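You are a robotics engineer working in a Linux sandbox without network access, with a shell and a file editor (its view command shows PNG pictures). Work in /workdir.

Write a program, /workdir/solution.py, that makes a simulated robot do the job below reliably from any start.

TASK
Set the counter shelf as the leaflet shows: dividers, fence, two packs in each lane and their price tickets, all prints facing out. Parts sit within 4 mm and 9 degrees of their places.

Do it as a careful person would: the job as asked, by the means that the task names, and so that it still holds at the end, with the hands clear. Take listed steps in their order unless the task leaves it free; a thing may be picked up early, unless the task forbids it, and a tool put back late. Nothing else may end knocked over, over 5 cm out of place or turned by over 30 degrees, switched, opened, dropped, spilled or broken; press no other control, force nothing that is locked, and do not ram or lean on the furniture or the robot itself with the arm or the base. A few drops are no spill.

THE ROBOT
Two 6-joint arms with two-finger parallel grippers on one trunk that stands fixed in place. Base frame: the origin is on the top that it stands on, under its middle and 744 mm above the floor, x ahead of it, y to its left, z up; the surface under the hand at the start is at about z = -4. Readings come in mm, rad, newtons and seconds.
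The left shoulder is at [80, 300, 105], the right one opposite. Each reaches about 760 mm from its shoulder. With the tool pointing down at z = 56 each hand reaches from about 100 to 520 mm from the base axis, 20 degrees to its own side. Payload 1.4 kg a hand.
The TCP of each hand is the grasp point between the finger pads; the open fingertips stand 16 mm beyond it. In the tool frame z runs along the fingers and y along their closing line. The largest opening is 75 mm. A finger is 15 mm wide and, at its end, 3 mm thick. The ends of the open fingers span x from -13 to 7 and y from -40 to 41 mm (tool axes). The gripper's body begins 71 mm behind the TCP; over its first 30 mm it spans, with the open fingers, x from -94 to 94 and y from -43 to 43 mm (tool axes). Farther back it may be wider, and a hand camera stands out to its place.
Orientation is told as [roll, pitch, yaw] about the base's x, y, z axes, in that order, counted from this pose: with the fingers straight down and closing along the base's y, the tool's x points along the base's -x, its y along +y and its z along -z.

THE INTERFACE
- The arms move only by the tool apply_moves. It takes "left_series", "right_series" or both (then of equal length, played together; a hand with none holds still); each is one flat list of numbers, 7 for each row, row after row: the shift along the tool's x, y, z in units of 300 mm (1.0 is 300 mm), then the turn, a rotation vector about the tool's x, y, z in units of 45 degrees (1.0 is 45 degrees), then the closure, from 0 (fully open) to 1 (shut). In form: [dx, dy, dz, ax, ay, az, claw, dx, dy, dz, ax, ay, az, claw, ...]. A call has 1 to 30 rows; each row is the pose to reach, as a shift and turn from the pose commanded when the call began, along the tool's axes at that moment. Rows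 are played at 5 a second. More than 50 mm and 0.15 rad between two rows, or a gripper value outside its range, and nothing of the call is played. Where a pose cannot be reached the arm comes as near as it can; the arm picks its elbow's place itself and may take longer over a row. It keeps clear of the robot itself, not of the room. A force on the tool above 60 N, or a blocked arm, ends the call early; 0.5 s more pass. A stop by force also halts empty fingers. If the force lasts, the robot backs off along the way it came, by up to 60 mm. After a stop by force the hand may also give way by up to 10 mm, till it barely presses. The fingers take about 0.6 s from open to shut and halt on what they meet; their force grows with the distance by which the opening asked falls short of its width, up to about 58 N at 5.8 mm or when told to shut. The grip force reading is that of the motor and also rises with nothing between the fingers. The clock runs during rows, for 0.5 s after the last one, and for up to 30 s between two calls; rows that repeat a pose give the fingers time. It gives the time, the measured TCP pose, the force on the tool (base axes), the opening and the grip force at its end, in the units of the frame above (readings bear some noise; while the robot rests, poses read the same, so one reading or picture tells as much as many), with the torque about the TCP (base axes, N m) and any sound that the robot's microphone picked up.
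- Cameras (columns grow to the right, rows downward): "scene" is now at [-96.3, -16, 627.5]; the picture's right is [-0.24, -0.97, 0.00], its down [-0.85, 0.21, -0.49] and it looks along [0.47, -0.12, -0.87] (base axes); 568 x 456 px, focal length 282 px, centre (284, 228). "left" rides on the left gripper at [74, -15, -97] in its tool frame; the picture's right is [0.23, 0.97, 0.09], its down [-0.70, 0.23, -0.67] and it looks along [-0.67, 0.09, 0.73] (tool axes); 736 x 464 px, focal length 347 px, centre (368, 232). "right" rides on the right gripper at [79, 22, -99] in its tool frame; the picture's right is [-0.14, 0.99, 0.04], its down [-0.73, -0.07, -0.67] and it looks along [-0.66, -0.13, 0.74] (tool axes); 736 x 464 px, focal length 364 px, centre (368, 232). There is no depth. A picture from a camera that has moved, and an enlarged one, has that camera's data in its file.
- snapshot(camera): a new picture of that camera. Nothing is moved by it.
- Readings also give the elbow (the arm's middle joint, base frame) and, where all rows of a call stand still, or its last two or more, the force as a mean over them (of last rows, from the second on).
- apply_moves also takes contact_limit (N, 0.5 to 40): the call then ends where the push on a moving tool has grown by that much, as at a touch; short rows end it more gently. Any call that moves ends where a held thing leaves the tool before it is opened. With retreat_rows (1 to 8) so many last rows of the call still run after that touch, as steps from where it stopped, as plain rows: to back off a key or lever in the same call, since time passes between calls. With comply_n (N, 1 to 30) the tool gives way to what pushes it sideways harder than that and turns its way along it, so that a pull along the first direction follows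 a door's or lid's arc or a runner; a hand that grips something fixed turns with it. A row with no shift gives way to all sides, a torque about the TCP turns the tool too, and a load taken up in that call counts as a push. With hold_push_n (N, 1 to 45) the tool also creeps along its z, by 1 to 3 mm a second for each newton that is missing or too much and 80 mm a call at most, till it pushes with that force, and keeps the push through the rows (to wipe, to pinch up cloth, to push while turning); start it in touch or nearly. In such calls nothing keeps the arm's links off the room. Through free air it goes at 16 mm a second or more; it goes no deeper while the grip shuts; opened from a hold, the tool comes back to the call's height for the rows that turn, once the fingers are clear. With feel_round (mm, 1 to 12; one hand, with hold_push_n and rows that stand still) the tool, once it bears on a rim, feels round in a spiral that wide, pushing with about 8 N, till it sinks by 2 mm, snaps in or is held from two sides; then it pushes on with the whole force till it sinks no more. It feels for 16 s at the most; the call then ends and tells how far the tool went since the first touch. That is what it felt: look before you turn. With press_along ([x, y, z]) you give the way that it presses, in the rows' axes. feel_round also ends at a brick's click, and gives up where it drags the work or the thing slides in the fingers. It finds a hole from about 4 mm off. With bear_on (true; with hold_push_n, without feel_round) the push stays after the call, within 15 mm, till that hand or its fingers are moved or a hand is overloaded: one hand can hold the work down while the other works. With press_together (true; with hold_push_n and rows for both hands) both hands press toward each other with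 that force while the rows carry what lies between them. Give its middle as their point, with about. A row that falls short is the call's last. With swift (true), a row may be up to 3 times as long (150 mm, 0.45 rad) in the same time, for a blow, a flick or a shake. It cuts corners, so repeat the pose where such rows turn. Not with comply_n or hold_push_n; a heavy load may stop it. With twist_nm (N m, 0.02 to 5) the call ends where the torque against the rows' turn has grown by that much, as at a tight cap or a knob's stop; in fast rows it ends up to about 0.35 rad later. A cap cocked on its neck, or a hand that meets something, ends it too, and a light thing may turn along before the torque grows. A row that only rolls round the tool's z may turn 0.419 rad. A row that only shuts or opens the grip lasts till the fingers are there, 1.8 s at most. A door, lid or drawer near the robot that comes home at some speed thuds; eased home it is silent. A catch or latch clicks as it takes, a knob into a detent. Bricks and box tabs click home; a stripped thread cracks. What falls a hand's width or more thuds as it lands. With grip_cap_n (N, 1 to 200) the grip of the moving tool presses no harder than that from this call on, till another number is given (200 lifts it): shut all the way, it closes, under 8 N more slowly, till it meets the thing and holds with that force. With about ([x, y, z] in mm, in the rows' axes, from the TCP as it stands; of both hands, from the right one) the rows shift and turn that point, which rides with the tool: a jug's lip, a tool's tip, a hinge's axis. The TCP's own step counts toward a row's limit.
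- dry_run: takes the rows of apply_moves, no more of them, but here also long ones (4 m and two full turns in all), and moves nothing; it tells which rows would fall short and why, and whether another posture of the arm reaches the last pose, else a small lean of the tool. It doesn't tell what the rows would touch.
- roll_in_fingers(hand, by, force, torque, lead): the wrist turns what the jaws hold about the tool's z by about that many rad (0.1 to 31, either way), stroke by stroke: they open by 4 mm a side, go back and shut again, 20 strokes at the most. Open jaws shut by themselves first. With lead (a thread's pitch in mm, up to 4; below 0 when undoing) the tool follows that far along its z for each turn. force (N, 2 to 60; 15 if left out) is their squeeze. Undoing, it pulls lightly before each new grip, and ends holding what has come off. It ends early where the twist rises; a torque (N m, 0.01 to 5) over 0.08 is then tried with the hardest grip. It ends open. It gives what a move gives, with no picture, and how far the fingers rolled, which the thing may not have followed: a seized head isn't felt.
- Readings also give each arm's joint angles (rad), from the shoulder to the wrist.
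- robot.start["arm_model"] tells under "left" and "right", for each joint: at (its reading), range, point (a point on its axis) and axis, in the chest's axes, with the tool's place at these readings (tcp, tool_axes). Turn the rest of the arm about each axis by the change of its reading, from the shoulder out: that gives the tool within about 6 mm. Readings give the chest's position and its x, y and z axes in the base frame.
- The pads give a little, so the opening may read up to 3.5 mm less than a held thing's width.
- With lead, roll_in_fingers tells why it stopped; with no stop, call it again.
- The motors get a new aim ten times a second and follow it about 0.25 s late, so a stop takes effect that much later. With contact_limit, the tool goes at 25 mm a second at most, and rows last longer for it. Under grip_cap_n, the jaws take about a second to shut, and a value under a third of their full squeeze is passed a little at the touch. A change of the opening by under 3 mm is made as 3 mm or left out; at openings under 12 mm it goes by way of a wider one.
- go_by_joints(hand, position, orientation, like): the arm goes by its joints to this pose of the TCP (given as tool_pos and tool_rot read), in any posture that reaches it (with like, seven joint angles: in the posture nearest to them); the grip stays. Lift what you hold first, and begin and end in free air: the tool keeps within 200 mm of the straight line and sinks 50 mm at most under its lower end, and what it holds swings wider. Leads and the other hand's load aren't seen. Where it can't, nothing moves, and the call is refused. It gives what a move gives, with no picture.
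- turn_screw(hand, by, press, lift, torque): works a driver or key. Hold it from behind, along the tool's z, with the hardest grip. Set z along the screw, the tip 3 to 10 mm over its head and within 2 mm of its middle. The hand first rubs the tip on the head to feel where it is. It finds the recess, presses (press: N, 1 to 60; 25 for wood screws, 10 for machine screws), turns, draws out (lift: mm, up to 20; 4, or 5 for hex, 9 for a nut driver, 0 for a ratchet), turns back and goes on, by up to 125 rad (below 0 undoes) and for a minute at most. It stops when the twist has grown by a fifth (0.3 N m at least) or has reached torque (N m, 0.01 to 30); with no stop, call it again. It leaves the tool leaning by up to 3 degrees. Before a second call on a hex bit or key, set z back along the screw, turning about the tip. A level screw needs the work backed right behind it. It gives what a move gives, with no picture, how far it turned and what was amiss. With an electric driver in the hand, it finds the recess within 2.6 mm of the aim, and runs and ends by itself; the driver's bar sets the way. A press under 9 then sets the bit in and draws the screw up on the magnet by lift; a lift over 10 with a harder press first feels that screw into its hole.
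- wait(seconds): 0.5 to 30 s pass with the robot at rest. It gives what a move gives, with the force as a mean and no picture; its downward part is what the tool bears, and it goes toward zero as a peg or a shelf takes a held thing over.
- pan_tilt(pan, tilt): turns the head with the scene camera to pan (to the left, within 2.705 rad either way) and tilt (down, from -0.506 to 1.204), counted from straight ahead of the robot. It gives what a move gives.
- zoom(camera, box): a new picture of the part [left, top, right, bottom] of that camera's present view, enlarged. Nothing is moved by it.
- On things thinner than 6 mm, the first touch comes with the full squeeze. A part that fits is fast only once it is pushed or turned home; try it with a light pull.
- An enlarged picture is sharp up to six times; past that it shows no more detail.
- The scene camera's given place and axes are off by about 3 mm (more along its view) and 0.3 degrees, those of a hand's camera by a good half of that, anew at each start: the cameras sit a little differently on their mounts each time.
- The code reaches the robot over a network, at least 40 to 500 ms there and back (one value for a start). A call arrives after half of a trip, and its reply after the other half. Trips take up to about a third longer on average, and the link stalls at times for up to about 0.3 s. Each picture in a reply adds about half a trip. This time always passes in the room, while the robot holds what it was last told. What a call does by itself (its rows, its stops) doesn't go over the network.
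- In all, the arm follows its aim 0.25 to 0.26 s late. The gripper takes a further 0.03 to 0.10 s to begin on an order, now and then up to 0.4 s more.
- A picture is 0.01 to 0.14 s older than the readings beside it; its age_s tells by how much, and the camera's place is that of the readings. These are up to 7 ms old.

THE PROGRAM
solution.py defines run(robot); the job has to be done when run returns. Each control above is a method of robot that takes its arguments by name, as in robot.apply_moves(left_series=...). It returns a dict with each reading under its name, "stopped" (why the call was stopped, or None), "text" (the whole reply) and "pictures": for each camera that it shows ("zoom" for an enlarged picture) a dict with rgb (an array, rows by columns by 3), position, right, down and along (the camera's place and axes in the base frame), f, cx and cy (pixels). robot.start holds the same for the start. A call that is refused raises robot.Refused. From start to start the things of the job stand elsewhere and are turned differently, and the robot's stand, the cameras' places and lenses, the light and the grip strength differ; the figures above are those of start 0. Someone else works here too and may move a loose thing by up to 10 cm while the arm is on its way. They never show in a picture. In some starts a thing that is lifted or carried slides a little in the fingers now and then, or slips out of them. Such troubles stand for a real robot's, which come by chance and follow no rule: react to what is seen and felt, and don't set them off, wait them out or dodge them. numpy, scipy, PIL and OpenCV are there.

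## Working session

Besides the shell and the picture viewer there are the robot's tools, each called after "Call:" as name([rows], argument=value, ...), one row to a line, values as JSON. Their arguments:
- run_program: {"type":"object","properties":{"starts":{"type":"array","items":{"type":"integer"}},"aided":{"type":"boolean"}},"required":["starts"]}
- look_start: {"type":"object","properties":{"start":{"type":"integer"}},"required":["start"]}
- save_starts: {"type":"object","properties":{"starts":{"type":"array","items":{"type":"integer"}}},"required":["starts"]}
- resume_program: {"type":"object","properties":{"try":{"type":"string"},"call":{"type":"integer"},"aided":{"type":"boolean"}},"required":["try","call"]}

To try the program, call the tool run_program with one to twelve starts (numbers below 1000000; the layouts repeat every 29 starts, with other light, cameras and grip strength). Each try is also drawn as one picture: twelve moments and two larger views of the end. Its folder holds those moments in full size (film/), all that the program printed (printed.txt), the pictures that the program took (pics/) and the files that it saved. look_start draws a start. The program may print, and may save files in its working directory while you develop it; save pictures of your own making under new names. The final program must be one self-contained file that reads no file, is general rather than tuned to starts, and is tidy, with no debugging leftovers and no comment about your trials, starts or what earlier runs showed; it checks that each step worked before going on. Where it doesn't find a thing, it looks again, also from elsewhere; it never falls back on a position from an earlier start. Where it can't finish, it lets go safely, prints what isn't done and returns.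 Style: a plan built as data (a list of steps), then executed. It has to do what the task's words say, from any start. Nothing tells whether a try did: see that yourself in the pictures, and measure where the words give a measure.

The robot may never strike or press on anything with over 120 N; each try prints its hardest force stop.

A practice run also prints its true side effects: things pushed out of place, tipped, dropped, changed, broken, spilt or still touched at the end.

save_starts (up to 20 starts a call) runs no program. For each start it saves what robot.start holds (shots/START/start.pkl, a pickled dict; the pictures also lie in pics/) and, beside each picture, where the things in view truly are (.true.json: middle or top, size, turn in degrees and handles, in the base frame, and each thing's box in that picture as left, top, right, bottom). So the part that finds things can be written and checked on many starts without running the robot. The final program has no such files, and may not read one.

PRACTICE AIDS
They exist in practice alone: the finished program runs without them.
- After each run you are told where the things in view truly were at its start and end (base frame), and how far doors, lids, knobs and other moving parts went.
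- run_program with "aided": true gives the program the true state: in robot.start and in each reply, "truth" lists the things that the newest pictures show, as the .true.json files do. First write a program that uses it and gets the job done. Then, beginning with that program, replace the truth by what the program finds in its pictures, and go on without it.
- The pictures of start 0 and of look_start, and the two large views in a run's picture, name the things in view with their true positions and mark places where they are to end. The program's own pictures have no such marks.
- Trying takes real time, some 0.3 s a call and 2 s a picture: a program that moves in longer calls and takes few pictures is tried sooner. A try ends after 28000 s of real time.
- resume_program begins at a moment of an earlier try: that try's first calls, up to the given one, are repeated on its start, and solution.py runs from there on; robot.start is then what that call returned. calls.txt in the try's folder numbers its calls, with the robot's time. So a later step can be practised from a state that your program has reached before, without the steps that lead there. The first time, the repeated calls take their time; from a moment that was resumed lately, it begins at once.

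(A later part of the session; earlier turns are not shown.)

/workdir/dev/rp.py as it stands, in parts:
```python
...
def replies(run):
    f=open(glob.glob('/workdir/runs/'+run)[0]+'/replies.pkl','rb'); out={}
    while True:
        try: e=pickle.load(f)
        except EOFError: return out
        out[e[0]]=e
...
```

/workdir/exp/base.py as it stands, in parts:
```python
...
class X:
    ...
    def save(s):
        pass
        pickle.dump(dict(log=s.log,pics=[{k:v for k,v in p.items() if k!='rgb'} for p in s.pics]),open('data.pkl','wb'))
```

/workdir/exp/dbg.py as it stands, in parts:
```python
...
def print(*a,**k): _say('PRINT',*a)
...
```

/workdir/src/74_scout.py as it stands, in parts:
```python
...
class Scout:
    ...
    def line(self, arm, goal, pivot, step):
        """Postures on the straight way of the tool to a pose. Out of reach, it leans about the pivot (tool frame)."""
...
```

```bash
cd /workdir && cat > dev/pq.py <<'E'
import sys,glob,pickle,numpy as np
def load(pat):
    rows=[]
    for ri,run in enumerate(sorted(glob.glob('/workdir/runs/'+pat))):
        f=open(run+'/replies.pkl','rb'); last=None; t=0; ask={'left':75,'right':75}
        while True:
            try: c,n,k,r,p=pickle.load(f)
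            except EOFError: break
            if n=='apply_moves' and 'grip_cap_n' in k and last:
                h='left' if 'left_series' in k else 'right'; a=75*(1-k[h+'_series'][-1])
                rows.append((int(run.split('start')[1]),c,h=='left',ask[h],last[h+'_gripper_width'],last[h+'_grasp_force'],a,r[h+'_gripper_width'],r[h+'_grasp_force'],r['time']-t if lc==c-1 else np.nan,'heard: crack' in r['text'],bool(r['stopped']),k['grip_cap_n'])); ask[h]=a
            if 'left_gripper_width' in r: last=r; t=r['time']; lc=c
    return np.array(rows,float)
if __name__=='__main__':
    R=load('058_*'); np.save('/workdir/dev/pq.npy',R)
    import matplotlib
E
python3 - <<'E'
import sys; sys.path.insert(0,'/workdir/dev')
from pq import *
import cv2
R=load('058_*'); np.save('/workdir/dev/pq.npy',R); print(len(R))
run,c,left,pa,o0,f0,a,o,f,dt,cr,st,cap=R.T
im=np.full((900,1200,3),255,np.uint8)
def plot(x,y,col,x0,y0,xs,ys):
    for u,v,k in zip(x,y,col):
        if np.isfinite(u+v): cv2.circle(im,(int(x0+u*xs+np.random.randn()),int(y0-v*ys+np.random.randn())),1+2*(k[2]>200),tuple(map(int,k)),-1)
col=np.where((cr+st>0)[:,None],(0,0,255),np.where((f>.6)[:,None],(0,160,0),(160,0,0)))
cl=(a<o0)&(o0-a<12)
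plot((o0-a)[cl],(o-a)[cl],col[cl],20,220,45,80)
op=(a>o0)&(a-o0<12)
plot((a-o0)[op],(o-a)[op],col[op],620,220,45,80)
for r in np.unique(run): dt[run==r]-=np.nanpercentile(dt[(run==r)&cl],10)
plot(dt[cl],(o-a)[cl],col[cl],120,670,300,80)
plot(f[cl],(o-a)[cl],col[cl],640,670,45,80)
for x0,y0,xs,n in((20,220,45,12),(620,220,45,12),(120,670,60,8),(640,670,45,12)):
    for k in range(n): cv2.line(im,(x0+k*xs,y0-5),(x0+k*xs,y0+5),0)
    for k in range(-2,3): cv2.line(im,(x0-5,y0+80*k),(x0+5,y0+80*k),0)
cv2.imwrite('/workdir/v/a.png',im)
np.set_printoptions(precision=1,suppress=True,linewidth=200)
print(cl.sum(),(cl&(f>.6)).sum(),(cl&(cr+st>0)).sum())
for k in np.flatnonzero(cr>0): print(int(run[k]),'prev',R[k-2,[4,6,7,8]],'now',R[k,[4,6,7,8]],round(dt[k],1),st[k])
E
```

```text
3971
1698 415 31
109 prev [40.6 35.5 35.8  1.5] now [40.8 35.5 35.8  0.1] 0.3 0.0
109 prev [50.4 47.3 47.8  0.9] now [50.6 47.3 47.3  0. ] 0.5 0.0
109 prev [37.  32.4 32.6  3.9] now [46.6 32.4 31.4  7.2] 0.3 0.0
110 prev [74.9 69.3 69.   0.1] now [56.1 51.  50.8  0. ] 0.4 1.0
110 prev [56.1 50.7 51.2  0.2] now [55.1 50.2 50.2  0.1] 0.3 0.0
110 prev [49.8 50.7 49.8  7.1] now [49.8 46.  44.6 10.2] nan 1.0
110 prev [60.4 64.5 64.4  0. ] now [56.4 51.  51.2  0.1] 0.4 0.0
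114 prev [55.5 51.  51.1  4.1] now [65.2 51.  49.6  5.8] 0.4 0.0
114 prev [57.2 52.5 52.4  1.5] now [57.4 52.1 51.7  0.1] 0.4 0.0
114 prev [58.1 53.4 53.4  1.7] now [58.3 53.1 53.2  0.1] 0.5 0.0
118 prev [51.6 47.1 47.   1.7] now [51.8 46.8 47.   0. ] 0.1 0.0
118 prev [62.6 52.9 52.7  0. ] now [39.7 34.7 34.3  0. ] 0.2 1.0
118 prev [51.3 46.5 46.4  0.4] now [51.3 46.  46.4  0.1] 0.5 0.0
58 prev [48.3 66.5 66.6  0. ] now [53.4 48.2 48.3  0. ] 0.4 0.0
58 prev [56.3 47.9 47.4  8.7] now [56.3 47.9 48.   0. ] 0.4 0.0
58 prev [39.7 35.1 35.2  2.7] now [43.2 35.1 34.9  0. ] 0.5 0.0
66 prev [48.7 66.  65.8  0.1] now [52.7 47.7 47.4  0.3] -0.2 1.0
66 prev [55.  47.2 47.   0.6] now [66.  43.2 41.9  7.5] nan 1.0
66 prev [50.8 45.9 45.8  0.8] now [50.9 45.5 45.4  0.2] 0.2 0.0
80 prev [38.1 33.3 33.3  1. ] now [38.2 32.9 31.8  7.8] 0.3 0.0
80 prev [37.6 33.  33.2  3.7] now [41.1 33.  32.1  7.9] 0.1 0.0
```

View /workdir/v/a.png

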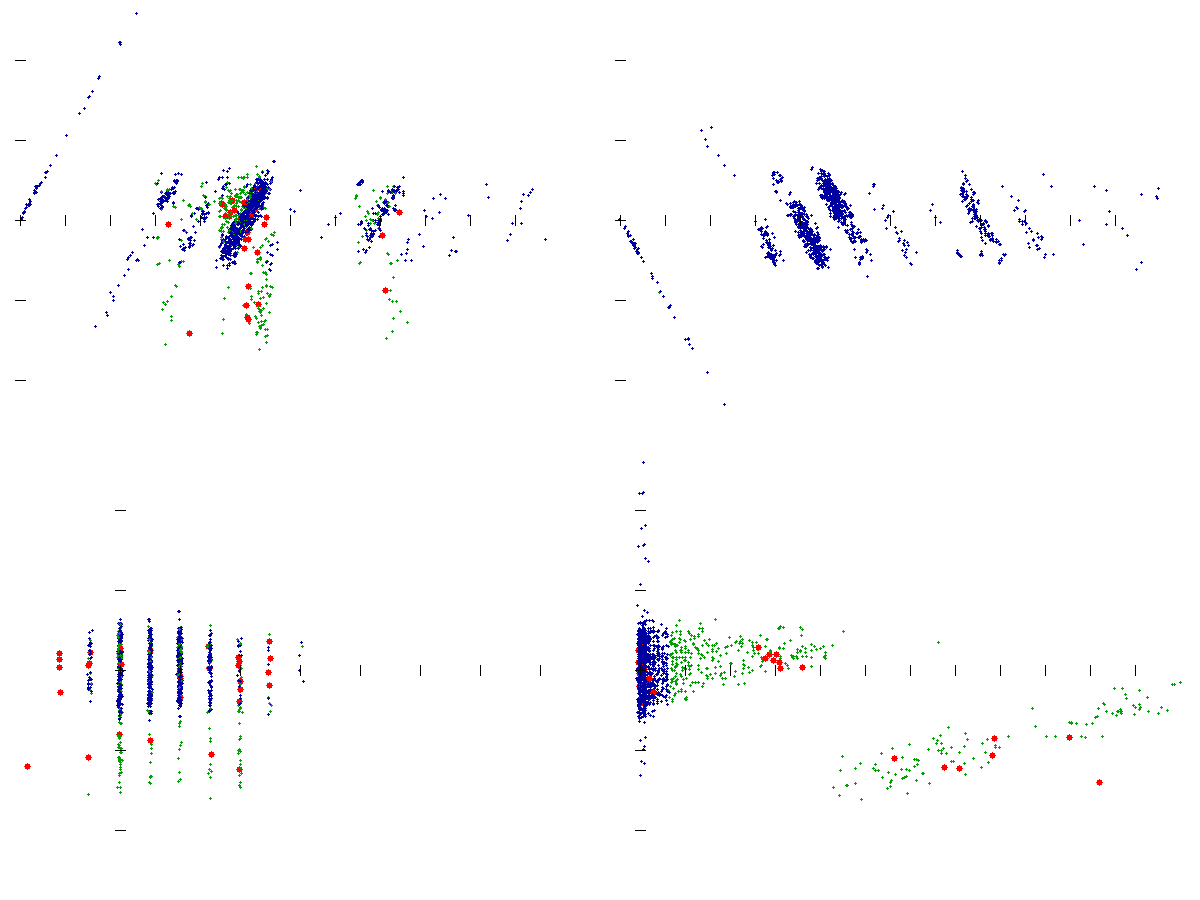

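```bash
cd /workdir && python3 - <<'E'
import numpy as np
R=np.load('dev/pq.npy'); run,c,left,pa,o0,f0,a,o,f,dt,cr,st,cap=R.T
np.set_printoptions(precision=2,suppress=True,linewidth=200)
s=(np.abs(o0-a)>1.2)&(np.abs(o0-a)<2.8)
T=np.c_[a-o0,a-pa,o-o0,f0,f][s]; T=T[np.argsort(T[:,0])]
print(' | '.join(' '.join(f'{v:.1f}' for v in r) for r in T))
cl=(o0-a>2.9)&(o0-a<15)&((f>.6)|(cr>0)); fr=(o0-a)-np.round((o0-a)/.99)*.99
deep=(o-a-f/10<-1.1)|(cr>0)
for lo in np.arange(-.5,.5,.1): 
    k=cl&(fr>=lo)&(fr<lo+.1); print(round(lo,1),k.sum(),deep[k].sum(),int((cr*(f<1))[k].sum()),np.sort(f[k&~deep])[-4:])
for r in (116,118,114,58): print(r,R[run==r][:3,[1,2,4,6,7,8]].tolist())
E
```

```text
-2.8 -2.7 -3.0 0.1 0.0 | -2.8 -2.2 -3.1 0.2 0.1 | -2.8 -2.3 -2.9 0.1 0.0 | -2.6 -2.3 -3.1 0.1 0.0 | -2.6 -2.3 -3.1 0.2 0.1 | -2.6 -2.3 -3.1 0.1 0.1 | -2.6 -2.6 0.0 0.0 0.1 | -2.5 -2.3 -2.9 0.0 0.0 | -2.5 -3.8 -2.9 0.1 0.1 | -2.4 -2.3 -2.9 0.2 0.0 | -2.4 -2.7 -3.0 0.0 0.0 | -2.4 -2.3 -2.9 0.1 0.1 | -2.3 -1.8 -3.0 0.1 0.1 | -2.2 -2.0 0.0 0.0 0.1 | -2.2 -2.0 0.0 0.1 0.0 | -2.2 -2.2 0.0 0.0 0.1 | -2.2 -3.3 -3.0 0.0 0.1 | -2.1 -2.3 -3.1 0.0 0.1 | -2.0 -2.3 -3.0 0.1 0.1 | -2.0 -2.3 -2.9 0.0 0.0 | -1.9 -2.3 -3.1 0.0 0.0 | -1.9 -3.4 -3.1 0.0 0.1 | -1.8 -1.5 0.0 0.1 0.1 | -1.8 -1.9 0.0 0.0 0.0 | -1.7 -2.0 -3.0 0.0 0.0 | -1.6 -1.9 0.0 0.0 0.1 | -1.5 -1.0 0.0 0.2 0.1 | -1.5 -1.7 0.0 0.0 0.0 | -1.4 -0.9 0.0 0.0 0.1 | -1.3 -1.5 0.0 0.0 0.2 | 1.2 0.5 0.0 0.0 0.2 | 1.5 2.0 0.0 0.0 0.0 | 1.5 1.1 0.0 0.0 0.0 | 1.5 1.9 0.0 0.0 0.0 | 1.6 1.8 0.0 0.1 0.0 | 1.6 2.0 0.0 0.0 0.1 | 1.8 1.5 2.9 0.0 0.0 | 1.9 1.8 2.9 0.0 0.0 | 1.9 2.0 0.0 0.0 0.0 | 2.0 2.3 2.9 0.0 0.1 | 2.0 2.4 3.2 0.0 0.0 | 2.2 1.7 3.0 0.1 0.1 | 2.3 2.6 0.0 0.1 0.2 | 2.3 2.7 3.0 0.1 0.1 | 2.6 2.3 3.1 0.1 0.1
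-0.5 56 19 0 [4.  4.  4.1 4.1]
-0.4 62 20 0 [3.9 4.1 4.1 4.5]
-0.3 39 1 0 [3.5 3.9 4.  4.1]
-0.2 46 1 0 [3.4 3.6 3.6 3.7]
-0.1 43 3 1 [3.2 3.5 3.6 3.6]
-0.0 46 10 3 [2.6 2.7 2.8 3.1]
0.1 43 11 2 [1.5 1.7 1.7 2.1]
0.2 31 13 3 [1.1 1.2 1.4 1.6]
0.3 62 43 3 [1.3 1.4 1.7 2.9]
0.4 44 33 3 [3.1 3.1 3.8 4.3]
116 [[139.0, 0.0, 75.0, 53.58668951065888, 54.1, 0.1], [145.0, 0.0, 54.1, 40.30335617732553, 40.0, 0.1], [146.0, 0.0, 40.0, 35.30335617732555, 35.4, 3.0]]
118 [[50.0, 0.0, 75.1, 55.682064723199545, 55.9, 0.1], [56.0, 0.0, 55.9, 52.643998928781485, 52.9, 0.1], [57.0, 0.0, 52.9, 47.643998928781485, 46.2, 4.3]]
114 [[116.0, 1.0, 75.0, 72.8022452894013, 75.0, 0.1], [122.0, 1.0, 75.0, 59.535578622734626, 60.0, 0.1], [123.0, 1.0, 60.0, 54.53557862273462, 54.9, 0.2]]
58 [[190.0, 0.0, 74.9, 55.51239669166812, 56.0, 0.1], [196.0, 0.0, 56.0, 53.24573002500145, 53.1, 0.0], [197.0, 0.0, 53.1, 48.24573002500145, 48.3, 2.7]]
```

```bash
cd /workdir && cat > exp/g1.py <<'E'
import numpy as np
class S: o=f=0
def run(robot):
    def act(o,cap=200,n=1):
        r=robot.apply_moves(**{HAND+'_series':[0,0,0,0,0,0,float(1-min(max(o,0),75)/75)]*n},grip_cap_n=cap)
        S.o,S.f=r[HAND+'_gripper_width'],r[HAND+'_grasp_force']
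        if r['stopped']: print('STOP',end='')
        if 'heard: crack' in r['text']: print(f'CRACK {o:.1f}>{S.o}/{S.f}'); raise StopIteration
    try: test(act)
    except StopIteration: pass
    robot.pan_tilt(pan=2.6,tilt=-.5)
def step(act):
    o=S.o
    for d in (1.7,2.0,2.3,2.6,2.8):
        act(o-d)
        if S.o<o-1 or S.f>1: break
    print(f'{o-3:.1f}({d})>{S.o}/{S.f}',end=' ')
E
cat exp/g1.py > solution.py; cat >> solution.py <<'E'
HAND='right'
def test(act):
    for depth in (.5,1,1.5,2,2.5,3):
        for k in range(6):
            act(36.1+8+k%3); act(36.1-depth+3); step(act)
        print()
E
```

```text
(no output)
```

Call:
resume_program(try="058_start116", call=145, aided=true)

```text
start 116: the program ran to its end; ended at 371 s after 179 calls; force stops 0; side effects: lane tape is still touched; picture: runs/059_start116/film.png
truly, at the start (base frame, mm): counter shelf middle [297.0, -155.0, 56.0], turned 176.0 degrees; shelf divider middle [192.0, 202.0, 23.0], turned -93.0 degrees; shelf divider middle [203.0, 166.0, 23.0], turned -94.0 degrees; shelf divider middle [196.0, 133.0, 23.0], turned -89.0 degrees; front fence middle [140.0, -96.0, 17.0], turned -94.0 degrees; tape pack middle [251.0, -270.0, 33.0], turned 116.0 degrees; tape pack middle [66.0, 111.0, 33.0], turned 29.0 degrees; crayon box middle [-25.0, -228.0, 40.0], turned 33.0 degrees; crayon box middle [410.0, -415.0, 40.0], turned 101.0 degrees; yellow price ticket middle [147.0, -311.0, 17.0], turned -98.0 degrees; chalk box middle [231.0, 269.0, 36.0], turned -44.0 degrees; chalk box middle [66.0, -142.0, 36.0], turned 41.0 degrees; glue stick pack middle [293.0, 123.0, 38.0], turned 116.0 degrees; glue stick pack middle [198.0, -506.0, 38.0], turned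 161.0 degrees; orange price ticket middle [176.0, -322.0, 17.0], turned 86.0 degrees; tester sign middle [433.0, 383.0, 53.0], turned -94.0 degrees
truly, at the end (base frame, mm): counter shelf middle [297.0, -155.0, 56.0], turned 176.0 degrees; tape pack middle [251.0, -270.0, 33.0], turned 116.0 degrees; red price ticket middle [170.0, -397.0, 17.0], turned -94.0 degrees; crayon box middle [410.0, -415.0, 40.0], turned 101.0 degrees; yellow price ticket middle [147.0, -311.0, 17.0], turned -98.0 degrees; blue price ticket middle [125.0, -393.0, 17.0], turned 86.0 degrees; orange price ticket middle [176.0, -322.0, 17.0], turned 86.0 degrees; leaflet middle [548.0, -127.0, 125.0], turned -94.0 degrees
36.1(2.3)>36.1/0.1 36.1(2.3)>36.1/0.2 36.1(2.3)>36.1/0.1 36.1(2.3)>36.1/0.7 36.1(2.3)>36.1/0.2 36.1(2.3)>36.1/0.1 
35.2(2.3)>35.4/2.1 35.4(1.7)>35.6/1.0 34.7(2.3)>35.2/3.5 35.4(2.3)>35.6/1.2 35.6(2.3)>35.6/0.4 34.7(2.3)>35.2/4.3 
34.3(2.3)>35.2/4.5 34.3(2.3)>35.2/5.6 STOP34.3(2.3)>35.2/5.6 STOP34.3(2.3)>35.2/5.9 STOP34.3(2.3)>35.2/5.8 STOP34.3(2.3)>35.2/5.9 
STOP34.3(2.3)>35.2/5.9 STOP34.3(2.3)>35.2/5.4 STOP34.3(2.3)>35.2/5.7 STOP34.3(2.3)>35.2/5.4 STOP34.3(2.3)>35.2/5.3 STOP34.3(2.3)>35.2/5.8 
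33.1(2.3)>35.0/10.2 33.8(2.3)>35.2/7.6 34.0(2.3)>35.2/5.7 33.1(2.3)>35.0/10.1 33.8(2.3)>35.2/7.2 34.0(2.3)>35.2/6.2 
33.1(2.3)>35.0/10.3 32.9(2.3)>34.7/10.8 32.9(2.3)>34.7/11.4 32.9(2.3)>34.7/11.3 32.9(2.3)>34.7/11.8 32.9(2.3)>34.5/12.9
```

```bash
cd /workdir && ls src exp dev dev/old | head -120 && cat exp/g1.py && diff -r src dev/old/src_057
```

```text
dev:
a3.py
aim.py
aim2.py
armerr.py
b1.py
b2.py
b3.py
b4.py
ba.py
cache
d1.py
d20.py
d21.py
d6.py
d7.py
drops.py
e1.py
ed.py
ek.py
errs.py
f1.py
f2.py
f3.py
f4.py
fit0.pkl
fit1.pkl
fpar.sh
g1.py
g2.py
g3.py
g4.py
give.py
gq.py
gr2.py
gr3.py
grips.py
grips2.py
h1.py
h2.py
h3.py
hb.py
hc.py
hu.py
jumps.py
k1.py
k2.py
ld.py
lg.sh
lib.py
lq.py
m.py
mk.sh
mkd.sh
mke.sh
mm.py
mont.py
n1.py
o1.py
o2.py
o3.py
o4.py
o5.py
o6.py
odd.py
old
p1.py
p2.py
p3.py
p4.py
par.sh
pics.py
pm.py
pq.npy
pq.py
r1.py
r2.py
r3.py
rd.py
rec
replay.py
replay2.py
replay3.py
rp.py
rq.py
rqs.py
s1.py
s2.py
s3.py
s4.py
s5.py
s6.py
s7.py
s8.py
same.py
shelfp.py
slides.py
st.py
sum.py
sv.py
t1.py
t104.py
t2.py
t3.py
tr.py
trim.py
truth.pkl
tt.py
w1.py
w2.py
w3.py
wp.py
wq.py
wq2.py
wqs.py

dev/old:
00_head.py
10_kin.py
20_shapes.py
import numpy as np
class S: o=f=0
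def run(robot):
    def act(o,cap=200,n=1):
        r=robot.apply_moves(**{HAND+'_series':[0,0,0,0,0,0,float(1-min(max(o,0),75)/75)]*n},grip_cap_n=cap)
        S.o,S.f=r[HAND+'_gripper_width'],r[HAND+'_grasp_force']
        if r['stopped']: print('STOP',end='')
        if 'heard: crack' in r['text']: print(f'CRACK {o:.1f}>{S.o}/{S.f}'); raise StopIteration
    try: test(act)
    except StopIteration: pass
    robot.pan_tilt(pan=2.6,tilt=-.5)
def step(act):
    o=S.o
    for d in (1.7,2.0,2.3,2.6,2.8):
        act(o-d)
        if S.o<o-1 or S.f>1: break
    print(f'{o-3:.1f}({d})>{S.o}/{S.f}',end=' ')
diff -r src/75_work.py dev/old/src_057/75_work.py
7,9c7,11
< GRIP_FORCE, NO_CAP = {"pack": 12, "divider": 35, "fence": 45, "ticket": 30}, 200
< # Light cartons dent at a few newtons, and a cap on the grip is passed at the touch. They are pinched with this force.
< LIGHT_CARTONS, PINCH = ("red pack", "orange pack"), 3.5
---
> # The red and the orange packs are light cartons that dent easily. Below 8 N the fingers close unevenly.
> GRIP_FORCE = {"red pack": 8.0, "orange pack": 8.0, "pack": 12, "divider": 35, "fence": 45, "ticket": 30}
> # Under a cap on their force the fingers close in steps of 3 mm. With this much play, the last step meets a carton
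> # softly. Only without a cap do they take an opening exactly.
> RUN_UP, NO_CAP = 8.9, 200
36,47c38
<         self.rig.open_to(self.move.arm, opening, NO_CAP if str(part) in LIGHT_CARTONS else GRIP_FORCE[part.kind])
< 
<     def shut(self):
<         """Grip the part. On a light carton, try narrower and narrower openings till it is just held."""
<         arm, width = self.move.arm, self.move.grip.width
<         if str(self.move.part) not in LIGHT_CARTONS:
<             return self.open_to(0)
<         opening = width + 0.3
<         while arm.grip_force < PINCH - 0.8 and opening > width - 4:
<             opening -= (PINCH - arm.grip_force) / 6
<             self.open_to(opening + 5)  # the fingers can't make a small step
<             self.open_to(opening)
---
>         self.rig.open_to(self.move.arm, opening, GRIP_FORCE.get(str(part), GRIP_FORCE[part.kind]))
93a85,91
>     def take_run_up(self):
>         """Set the opening from which to close on a carton. A small change has to go by way of another opening."""
>         arm, opening = self.move.arm, self.move.grip.width + RUN_UP
>         if abs(arm.opening - opening) < 3.5:
>             self.open_to(opening - 5)
>         self.rig.open_to(arm, opening, NO_CAP)
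> 
98c96,98
<         self.shut()
---
>         if part.kind == "pack":
>             self.take_run_up()
>         self.open_to(0)
236c236
<         self.shut()
---
>         self.open_to(0)
```

```bash
cd /workdir && cat dev/old/src_057/70_rig.py
```

```text
# ---------------------------------------------------------------------------
# Driving the robot
# ---------------------------------------------------------------------------

# How far friction lets each joint trail its aim. Shaking the aim by this much brings the joint onto it.
FRICTION = np.array([4, 18, -14, 11, 12, 10]) / 1000
# How far each joint gives under a torque, in rad for each N mm.
COMPLIANCE = 1e-3 / np.array([80, 80, 80, 25, 25, 25])
# The lift, in N, that an arm needs with each kind of part in its hand.
LIFT = {None: 0.3, "pack": 1.2, "divider": 0.5, "fence": 0.7, "ticket": 0.4}
# By how much a squeezed carton widens again when it is let go.
SPRING_BACK = 1.3


class Setback(Exception):
    """Something went otherwise than planned; the job takes stock and tries again."""


class Rig:
    """The robot's controls, in terms of postures and views."""

    def __init__(self, robot):
        self.robot, self.pictures = robot, robot.start["pictures"]
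        mounts = [inverse(forward(hand, self.posture_in(robot.start, hand))) @ camera_pose(self.pictures[hand])
                  for hand in HANDS]
        self.arms = [Arm(hand, mount, self.is_allowed) for hand, mount in zip(HANDS, mounts)]
        self.read(robot.start)
        self.aim = {arm: arm.q for arm in self.arms}
        self.trim = {arm: np.zeros(3) for arm in self.arms}  # a learnt shift in x and y, and a further lift in N
        self.closure = dict.fromkeys(self.arms, 0.0)
        self.adrift = set(self.arms)  # the arms whose aims are only roughly known

    @staticmethod
    def posture_in(reply, hand):
        j, side = reply[f"{hand}_joint angles"], 1 if hand == "left" else -1
        return np.array([-side * j[0], j[1], j[3], j[4], side * (j[5] - math.pi / 2), side * j[6]])

    def read(self, reply):
        for arm in self.arms:
            arm.arrive(self.posture_in(reply, arm.hand))
            arm.opening, arm.grip_force = reply[f"{arm.hand}_gripper_width"], reply[f"{arm.hand}_grasp_force"]
        return reply

    def wake(self, arm):
        """Raise an arm from where it starts, and park it."""
        self.pin(arm, arm.q - (0, 0.12, 0, 0, 0, 0))
        q = self.aim[arm]
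        self.travel(arm, [q, np.array([q[0], q[1] - 0.4, 1.25, 1.3, 0, q[5]]), PARKED])

    def pin(self, arm, q):
        """Go by the joints to a posture close by, so that the arm's aim is known exactly."""
        tool = forward(arm.hand, q)
        position, angles = tool[:3, 3], Rotation.from_matrix(tool[:3, :3] @ TOOL_DOWN).as_euler("xyz")
        with suppress(self.robot.Refused):
            self.read(self.robot.go_by_joints(hand=arm.hand, position=position.tolist(), orientation=angles.tolist()))
            self.aim[arm] = q
            self.adrift.discard(arm)

    def series(self, arm, postures):
        """The rows that take the arm from its present aim through these postures."""
        rows, undo = [], inverse(forward(arm.hand, self.aim[arm]))
        for q in postures:
            step = undo @ forward(arm.hand, q)
            rows += [*step[:3, 3] / 300, *vector_of(step[:3, :3]) * 4 / math.pi, self.closure[arm]]
        return {f"{arm.hand}_series": list(map(float, rows))}

    def is_allowed(self, arm, q):
        """Ask the robot, without moving, whether the arm may take this posture."""
        corners = self.aim[arm], READY, np.r_[q[0], 0.25, 1.6, 1.1, q[4:]], q
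        way = [each for a, b in zip(corners, corners[1:]) for each in np.linspace(a, b, 4)[1:]]
        way += [q - FRICTION / 2, q + FRICTION / 2]
        with suppress(self.robot.Refused):
            return "short" not in self.robot.dry_run(**self.series(arm, way))["text"]
        return False

    def play(self, arm, postures, **options):
        """Aim the arm at these postures in turn; a stop is a setback."""
        for first in range(0, len(postures), 30):
            some = postures[first:first + 30]
            try:
                reply = self.read(self.robot.apply_moves(**self.series(arm, some), **options))
            except self.robot.Refused as refusal:
                raise Setback(f"a move was refused: {refusal}") from refusal
            ends_short = f" {len(some)} (row" in reply["text"] or way_length([arm.q, some[-1]]) > 15
            trouble = reply["stopped"] or ("out of reach" in reply["text"] and ends_short and "it fell short")
            self.aim[arm] = some[-1]
            if trouble:
                self.aim, self.adrift = {each: each.q for each in self.arms}, set(self.arms)
                raise Setback(f"the {arm.hand} arm: {trouble}")

    def trimmed(self, arm, q):
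        """The aim that brings the arm to this posture in spite of its sag."""
        rates, (x, y, lift) = jacobian(arm.hand, q), self.trim[arm]
        shift = np.linalg.lstsq(rates, [x, y, 0, 0, 0, 0], rcond=None)[0].clip(-0.04, 0.04)
        return (q + shift + COMPLIANCE * rates[2] * (lift + LIFT[arm.part and arm.part.kind])).clip(Q_LOW, Q_HIGH)

    def follow(self, arm, postures):
        self.play(arm, [self.trimmed(arm, q) for q in postures])

    def travel(self, arm, corners):
        """Go through free air by these postures, of which the first is the present one."""
        if arm in self.adrift or np.abs(self.trim[arm][:2]).max() > 2.5:
            self.trim[arm] *= 0
            self.pin(arm, self.trimmed(arm, arm.q))
        corners = [self.aim[arm], *corners[1:]]
        self.follow(arm, [q for a, b in zip(corners, corners[1:]) for q in steps_between(arm.hand, a, b)])

    def glide(self, arm, postures):
        """Go slowly through these postures, shaking off the joints' friction. Returns how far off the last it rests."""
        strengths = np.r_[np.ones(len(postures)), np.linspace(1.5, 0.45, 8), 0]
        shakes = np.outer(strengths * (-1.0) ** np.arange(len(strengths)), FRICTION)
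        self.follow(arm, [*postures, *[postures[-1]] * 9] + shakes)
        return (arm.tool() - arm.tool(postures[-1]))[:3, 3]

    def settle(self, arm, postures):
        """Glide through free air, and learn from how far off the arm came to rest."""
        off = self.glide(arm, postures)
        if np.any(np.abs(off) > (8, 8, 18)):
            self.trim[arm] *= 0
            self.adrift.add(arm)
            raise Setback(f"something holds the {arm.hand} arm back")
        steady = 0.8 * off - 0.5 * off.clip((-1, -1, -2), (1, 1, 2))
        give = COMPLIANCE @ jacobian(arm.hand, arm.q)[2] ** 2
        self.trim[arm] = (self.trim[arm] - steady / (1, 1, give)).clip((-5, -5, -1), (5, 5, 4))

    def load(self, arm, part, grasp):
        """Note that the closed fingers hold this part."""
        part.press_in(grasp[1, :3], 2 * np.abs(grasp[1, :3]) @ part.half - arm.opening)
        arm.hold(part, grasp)
        self.trim[arm][2] = 0

    def unload(self, arm):
        arm.part.press_in(arm.grasp[1, :3], -SPRING_BACK)
        arm.hold(None)
        self.trim[arm][2] = 0

    def open_to(self, arm, opening, force):
        self.closure[arm] = 1 - min(opening / FULL_OPENING, 1.0)
        self.play(arm, [self.aim[arm]] * 3, grip_cap_n=force)

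    def body(self):
        """The robot as it stands now."""
        return POLE + joined(stand_body(arm.hand) + arm_body(arm.hand, arm.q + arm.bend(arm.q, arm.errors)).grown(5)
                             + gripper_body(arm.opening, arm.mount[:3, 3]).placed(arm.tool()).grown(2)
                             for arm in self.arms)

    def hand_view(self, arm):
        picture = self.robot.snapshot(camera=arm.hand)["pictures"][arm.hand]
        fingers = fingers_body(arm.opening).placed(arm.tool()).grown(1.5)
        return View(picture, arm.camera(), fingers + POLE + joined(
            stand_body(each.hand) + arm_body(each.hand, each.q)[:3] for each in self.arms))

    def zoom(self, corner, share):
        size = np.array(self.pictures["scene"]["rgb"].shape[1::-1])
        box = np.r_[corner * size, (corner + share) * size]
        return self.robot.zoom(camera="scene", box=box.tolist())["pictures"]["zoom"]

    def close_view(self, body):
        """The scene camera's view, enlarged round these boxes."""
        whole = View(self.pictures["scene"])
        places = whole.pixels(body.corners().reshape(-1, 3)) / whole.size
        share = np.clip(np.ptp(places, axis=0).max(), 1 / 6, 1)
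        corner = ((places.min(axis=0) + places.max(axis=0) - share) / 2).clip(0, 1 - share)
        return View(self.zoom(corner, share), blockers=self.body())

    def overview(self):
        return View(self.robot.snapshot(camera="scene")["pictures"]["scene"], blockers=self.body())

    def sharp_overview(self):
        """The scene camera's whole view, pieced together from enlarged pictures."""
        tiles = [[self.zoom(np.array([column, row]) / 4, 0.25) for column in range(4)] for row in range(4)]
        pieced = {**tiles[0][0], "rgb": np.vstack([np.hstack([tile["rgb"] for tile in row]) for row in tiles])}
        return View(pieced, blockers=self.body())
```

```bash
cd /workdir && cat dev/old/src_057/75_work.py
```

```text
# ---------------------------------------------------------------------------
# Taking and placing
# ---------------------------------------------------------------------------

# The red and the orange packs are light cartons that dent easily. Below 8 N the fingers close unevenly.
GRIP_FORCE = {"red pack": 8.0, "orange pack": 8.0, "pack": 12, "divider": 35, "fence": 45, "ticket": 30}
# Under a cap on their force the fingers close in steps of 3 mm. With this much play, the last step meets a carton
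# softly. Only without a cap do they take an opening exactly.
RUN_UP, NO_CAP = 8.9, 200
# From this height on a part is so far in its slot that it slides home when it is let go.
SLIDES_HOME = {"divider": 6.0, "fence": 6.5, "ticket": 3.5}
# Where to aim, along and across a part, at each try to set it down.
AIMS = np.array([(0, 0, 0), (0, 0, 0), (0, 1.2, 0), (0, -1.2, 0), (1.8, 0, 0), (-1.8, 0, 0)])


class Worker(Scout):
    """Carries out moves."""

    def __init__(self, robot):
        super().__init__(robot)
        self.move = None
        self.way_out = None  # the shift that frees the hand, while it is among things

    @property
    def is_holding(self):
        return any(arm.part for arm in self.rig.arms)

    def postures(self, site):
        postures = site.postures(self.move.arm, self.move.grip, margin=0.02, lean=0.1)
        if postures is None:
            raise Setback(f"the {self.move.arm.hand} arm can't reach")
        return postures

    def open_to(self, opening):
        part = self.move.part
        self.rig.open_to(self.move.arm, opening, GRIP_FORCE.get(str(part), GRIP_FORCE[part.kind]))

    def open_at(self, site):
        """Open the fingers as far as the room at this site allows."""
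        arm, width = self.move.arm, self.move.grip.width
        space = Room(self.world, arm, [self.move.part]).gaps(self.postures(site)[:2], width + LEAST_PLAY)[:, 1].min()
        self.open_to(width + np.clip(space + LEAST_PLAY / 2, LEAST_PLAY, MOST_PLAY))

    def fingers_hold(self):
        arm, width = self.move.arm, self.move.grip.width
        return arm.grip_force > 1.5 and max(1.5, width / 2 - 3) < arm.opening < width + 3

    def find_again(self, spread):
        """Check that the part to be taken is where the move has it."""
        arm, part, planned = self.move.arm, self.move.part, self.move.part.at
        view = self.look(arm)
        if (not self.refit(part, [view], spread)
                and self.refit(part, [view, self.scene_view_of(part, planned)], spread) is False):
            self.world.lose(part)
            raise Setback(f"the {part} is not where it was")
        self.world.note_facing(view, [part])
        if gap(planned, part.at)[1] > 1:
            raise Setback(f"the {part} faces the other way")

    def take(self, move):
        """Go to a part, close in on it by the hand's camera, grip it and lift it clear."""
        arm, part, grip = move.arm, move.part, move.grip
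        self.move = move
        self.arrive(arm, self.postures(move.source)[1])
        self.open_at(move.source)
        self.find_again(3.5)
        self.way_out, aim = move.source.way_out(grip), grip.tool @ move.source.slant
        for shift, across in ((move.source.way_out(grip, 6), 2), (0 * UP, 1.3)):
            for _ in range(3):
                self.rig.settle(arm, self.line(arm, shifted(part.at @ aim, shift), FINGERTIP, 4))
                self.find_again(1.5)
                off = np.abs((inverse(arm.tool()) @ shifted(part.at @ aim, shift))[:3, 3]) / (3, across, 2.5)
                if off.max() < 1:
                    break
            if off.max() > 3:
                raise Setback(f"the fingers don't get round the {part}")
        self.close_on_part()
        tool = arm.tool()
        self.rig.settle(arm, self.line(arm, shifted(tool, move.source.entry), self.foot, 3))
        self.rig.follow(arm, self.line(arm, shifted(tool, move.source.hover), self.foot, 8))
        self.way_out = None

    def take_run_up(self):
        """Set the opening from which to close on a carton. A small change has to go by way of another opening."""
        arm, opening = self.move.arm, self.move.grip.width + RUN_UP
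        if abs(arm.opening - opening) < 3.5:
            self.open_to(opening - 5)
        self.rig.open_to(arm, opening, NO_CAP)

    def close_on_part(self):
        """The fingers bring the part into their middle plane, and leave it as it lies in that plane."""
        arm, part, planned = self.move.arm, self.move.part, inverse(self.move.grip.tool)
        seen = inverse(arm.tool()) @ part.at
        if part.kind == "pack":
            self.take_run_up()
        self.open_to(0)
        self.world.put(part, None)
        if not self.fingers_hold():
            self.open_at(self.move.source)
            raise Setback(f"the fingers missed the {part}")
        swing = vector_of(seen[:3, :3] @ planned[:3, :3].T)[1]
        self.rig.load(arm, part, pose(seen[:3, 3] * (1, 0, 1), rot_y(swing) @ planned[:3, :3]))

    @property
    def foot(self):
        """The middle of the held part's underside, in the tool's frame."""
        return apply(self.move.arm.held(), -UP * self.move.part.half[2])

    def views_at(self, site):
        """The hand's view and the scene camera's view of a site."""
        if site.seat is None:
            return [self.look(self.move.arm), self.scene_view_of(self.move.part, site.at)]
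        scene = self.world.balance(self.watch_shelf())
        return [self.look_at_shelf(self.move.arm), scene]

    def check_hold(self, views=None):
        """Measure where the held part is."""
        arm = self.move.arm
        verdicts = arm.watch_part(*(views or self.views_at(self.move.target)), bodies(self.world.known))
        if not self.fingers_hold() or (False in verdicts and True not in verdicts):
            raise Setback(f"the {arm.part} is not seen in the fingers")

    def show_part(self):
        """Hold the part up to the scene camera, and measure there how it sits in the fingers."""
        arm, part, scene = self.move.arm, self.move.part, View(self.rig.pictures["scene"], blockers=POLE)
        outline = apply(arm.held(), part.shape.lines(part.scale)[::4, :3])

        def merit(q):
            tool = arm.tool(q)
            body = arm_body(arm.hand, q) + gripper_body(arm.opening, arm.mount[:3, 3]).placed(tool)
            squareness = abs(unit(scene.eye - tool[:3, 3]) @ tool[:3, 1])
            return scene.sees(apply(tool, outline), body, 20).mean() * min(squareness, 0.6)

        self.go(arm, next(self.lookouts(arm, merit), (0, READY))[1])
        self.check_hold([self.look(arm), self.scene_view_of(part, arm.tool() @ arm.held())])

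    def goal(self, shift):
        """The pose of the tool that has the held part so far from its target."""
        site = self.move.target
        at = site.at if site.seat is None else self.world.shelf.at @ site.seat
        return shifted(at @ inverse(self.move.arm.held()), shift)

    def misses(self, shift):
        """How far each corner of the held part's foot is off this goal: along, across and up."""
        arm = self.move.arm
        corners = apply(arm.held(), SIGNS[::2] * arm.part.half)
        return (apply(arm.tool(), corners) - apply(self.goal(shift), corners)) @ self.move.target.at[:3, :3]

    def glide_to(self, shift):
        """Bring the held part so far from its target. Returns how far above that the hand stays."""
        return self.rig.glide(self.move.arm, self.line(self.move.arm, self.goal(shift), self.foot, 2.5))[2]

    def line_up(self, aside):
        """Bring the held part over its entry, till the cameras show it there."""
        arm, site = self.move.arm, self.move.target
        for _ in range(4):
            self.rig.settle(arm, self.line(arm, self.goal(site.entry + aside), self.foot, 4))
            self.check_hold()
            if np.all(np.abs(self.misses(site.entry + aside)) < ((1.3, 1.0, 4) if site.slotted else (2, 2, 5))):
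                break
        self.way_out = site.entry

    def lower(self, aside, *depths):
        """Lower the held part till it bears, to each of these depths below its target in turn."""
        start = self.move.target.entry[2]
        for height in (*np.linspace(start, -depths[0], 2 + int(start / 11))[1:-1], *np.negative(depths)):
            lag = self.glide_to(height * UP + aside)
            if lag > 6 or (self.move.target.slotted and height + lag < 1.5):
                break
        return height + lag

    def push_into_slot(self, aside):
        self.lower(aside, 1, 4)
        self.check_hold()
        return self.misses(0 * UP)[:, 2].max() < SLIDES_HOME[self.move.part.kind]

    def stand_on_table(self, aside):
        height = self.lower(aside, 1, 5, 9, 13)
        self.glide_to(height * UP + aside)
        return height < 10

    def stand_in_lane(self, aside):
        if self.lower(aside, -2) > 7:
            return False
        shift = aside + 2 * UP
        for _ in range(2):
            self.check_hold()
            for _ in range(5):
                off = self.move.target.at[:3, :3] @ self.misses(1.2 * UP).mean(axis=0)
                if np.linalg.norm(off[:2]) < 1 and off[2] < 2:
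                    break
                shift = shift - 0.4 * off.clip(-2, 2)
                self.glide_to(shift)
        return np.all(np.abs(self.misses(0 * UP).mean(axis=0)) < (2, 2, 4.5))

    def set_down(self, aside):
        """Bring the held part from its entry to rest. Returns whether it got there."""
        site = self.move.target
        if site.seat is None:
            return self.stand_on_table(aside)
        return self.push_into_slot(aside) if site.slotted else self.stand_in_lane(aside)

    def leave(self, move):
        """Carry the held part to the move's target, set it down there, let go and see that it stays."""
        site, self.move = move.target, move
        self.arrive(move.arm, self.postures(site)[3])
        self.check_hold()
        for aside in AIMS @ site.at[:3, :3].T:
            self.line_up(aside)
            if self.set_down(aside):
                return self.let_go()
        raise Setback(f"the {move.part} doesn't go into its place")

    def let_go(self):
        """Open the fingers, draw them out, and see that the part has stayed."""
        world, arm, part, site = self.world, self.move.arm, self.move.part, self.move.target
        tool, grasp, spread = arm.tool(), arm.held(), 0.7 if site.slotted else 1.5
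        meant, left = self.goal(0 * UP) @ grasp, tool @ grasp
        self.open_at(site)
        self.rig.unload(arm)
        world.put(part, meant)
        guesses = [meant] + site.slotted * part.ways_to_rest(left)[:1]
        self.way_out = None
        self.rig.glide(arm, self.line(arm, shifted(tool, site.way_out(self.move.grip)), FINGERTIP, 3))
        views = self.views_at(site)
        if not any(self.refit(part, some, spread, guesses) for some in (views, views[:1])):
            self.catch_if_clinging(grasp)
            views = self.look_closer(part, spread, guesses)
        world.note_facing(views[0], [part])

    def catch_if_clinging(self, grasp):
        """A light part may cling to a finger and come away with the hand. Then it is gripped again."""
        part = self.move.part
        self.open_to(0)
        if self.fingers_hold():
            self.world.put(part, None)
            self.rig.load(self.move.arm, part, grasp)
            raise Setback(f"the {part} has clung to the fingers")

    def lay_down(self):
        """Lower the held part till it bears on whatever is below, let go and withdraw."""
        arm = self.move.arm
        tool, part = arm.tool(), arm.part
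        for depth in np.arange(10, tool[2, 3] - TABLE, 10):
            if self.rig.glide(arm, self.line(arm, shifted(tool, -UP * depth), FINGERTIP, 3))[2] > 6:
                break
        part.last = arm.tool() @ arm.held()
        self.open_to(self.move.grip.width + LEAST_PLAY)
        self.rig.unload(arm)
        self.rig.glide(arm, self.line(arm, shifted(arm.tool(), UP * 45), FINGERTIP, 3))

    def back_off(self):
        """After a setback, see whether the part is still held, and draw the hand out from among the things."""
        if self.move is None:
            return
        arm, way, self.way_out = self.move.arm, self.way_out, None
        self.move.part.failed_grips.append(self.move.grip)
        if arm.part and not self.fingers_hold():
            print(f"The {arm.part} has slipped out of the fingers.")
            arm.part.last = arm.tool() @ arm.held()
            self.rig.unload(arm)
        with suppress(Setback):
            if way is not None:
                self.rig.glide(arm, self.line(arm, shifted(arm.tool(), way), FINGERTIP, 3))
```

```bash
cd /workdir && cat solution.py | tail -30; ls exp; cat exp/e40.py; cat dev/mkd.sh; ls tries 2>/dev/null | tail -5; ls | head -40
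```

```text
import numpy as np
class S: o=f=0
def run(robot):
    def act(o,cap=200,n=1):
        r=robot.apply_moves(**{HAND+'_series':[0,0,0,0,0,0,float(1-min(max(o,0),75)/75)]*n},grip_cap_n=cap)
        S.o,S.f=r[HAND+'_gripper_width'],r[HAND+'_grasp_force']
        if r['stopped']: print('STOP',end='')
        if 'heard: crack' in r['text']: print(f'CRACK {o:.1f}>{S.o}/{S.f}'); raise StopIteration
    try: test(act)
    except StopIteration: pass
    robot.pan_tilt(pan=2.6,tilt=-.5)
def step(act):
    o=S.o
    for d in (1.7,2.0,2.3,2.6,2.8):
        act(o-d)
        if S.o<o-1 or S.f>1: break
    print(f'{o-3:.1f}({d})>{S.o}/{S.f}',end=' ')
HAND='right'
def test(act):
    for depth in (.5,1,1.5,2,2.5,3):
        for k in range(6):
            act(36.1+8+k%3); act(36.1-depth+3); step(act)
        print()
base.py
dbg.py
e1.py
e2.py
e20.py
e21.py
e3.py
e30.py
e31.py
e32.py
e33.py
e34.py
e35.py
e36.py
e4.py
e40.py
e5.py
e6.py
g0.py
g1.py

_bp=build_plan
def build_plan(lanes): return [s for s in _bp(lanes) if s.kind=='pack' and s.colour in('red','orange')]
_shut=Worker.shut
def shut(w):
    _shut(w); arm=w.move.arm; o=(1-w.rig.closure[arm])*FULL_OPENING
    step=[3.6,5,8,14][D.steps%4]; _say('REPEAT',step)
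    for k in range(5): w.open_to(o+step); w.open_to(o)
Worker.shut=shut
def _judge(robot): D.truth=[]; robot.pan_tilt(pan=2.6,tilt=-.5)
#!/bin/bash
cd /workdir; cat src/*.py exp/dbg.py > solution.py; echo "D.limit=${1:-99}" >> solution.py; python -c "import solution"
dev
exp
pics
runs
shots
solution.py
src
start0
v
```

```bash
cd /workdir && cat exp/g1.py > solution.py && cat >> solution.py <<'EOF'
from scipy.spatial.transform import Rotation
def run(robot):
    global HAND,W
    s=robot.start
    HAND,W=('right',47.9) if abs(s['right_gripper_width']-52.9)<.3 else ('left',54.8) if abs(s['left_gripper_width']-60)<.5 else ('right',48.5)
    print(HAND,W,s[HAND+'_gripper_width'])
    def send(rows,**k):
        r=robot.apply_moves(**{HAND+'_series':[float(x) for x in rows]},**k)
        S.o,S.f=r[HAND+'_gripper_width'],r[HAND+'_grasp_force']; S.r=r
        if r['stopped']: print('STOP[',r['stopped'][:50],']',end='')
        if 'heard: crack' in r['text']: print(f'CRACK >{S.o}/{S.f}'); raise StopIteration
    def act(o,cap=200,n=1):
        S.c=1-min(max(o,0),75)/75
        send([0,0,0,0,0,0,S.c]*n,grip_cap_n=cap)
    def lift(h):
        R=Rotation.from_euler('xyz',S.r[HAND+'_tool_rot']).as_matrix()@np.diag([-1,1,-1])
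        up=R.T@[0,0,1]
        send([x for k in range(1,11) for x in (*(up*h*k/10/300),0,0,0,S.c)])
        print(f'L{h}>{S.o}/{S.f}',end=' ')
    try:
        for depth in (.7,1.2,1.6,2.0):
            for k in range(4):
                act(W+8+k%3); act(W-depth+3); step(act)
                if k==3 and depth>1:
                    lift(15); send([0,0,0,0,0,0,S.c]*30); print(f'H>{S.o}/{S.f}',end=' '); lift(-15)
            print()
    except StopIteration: pass
    robot.pan_tilt(pan=2.6,tilt=-.5)
EOF
ls runs | tail -12
```

```text
057_start121
057_start122
057_start123
058_start109
058_start110
058_start114
058_start116
058_start118
058_start58
058_start66
058_start80
059_start116
```

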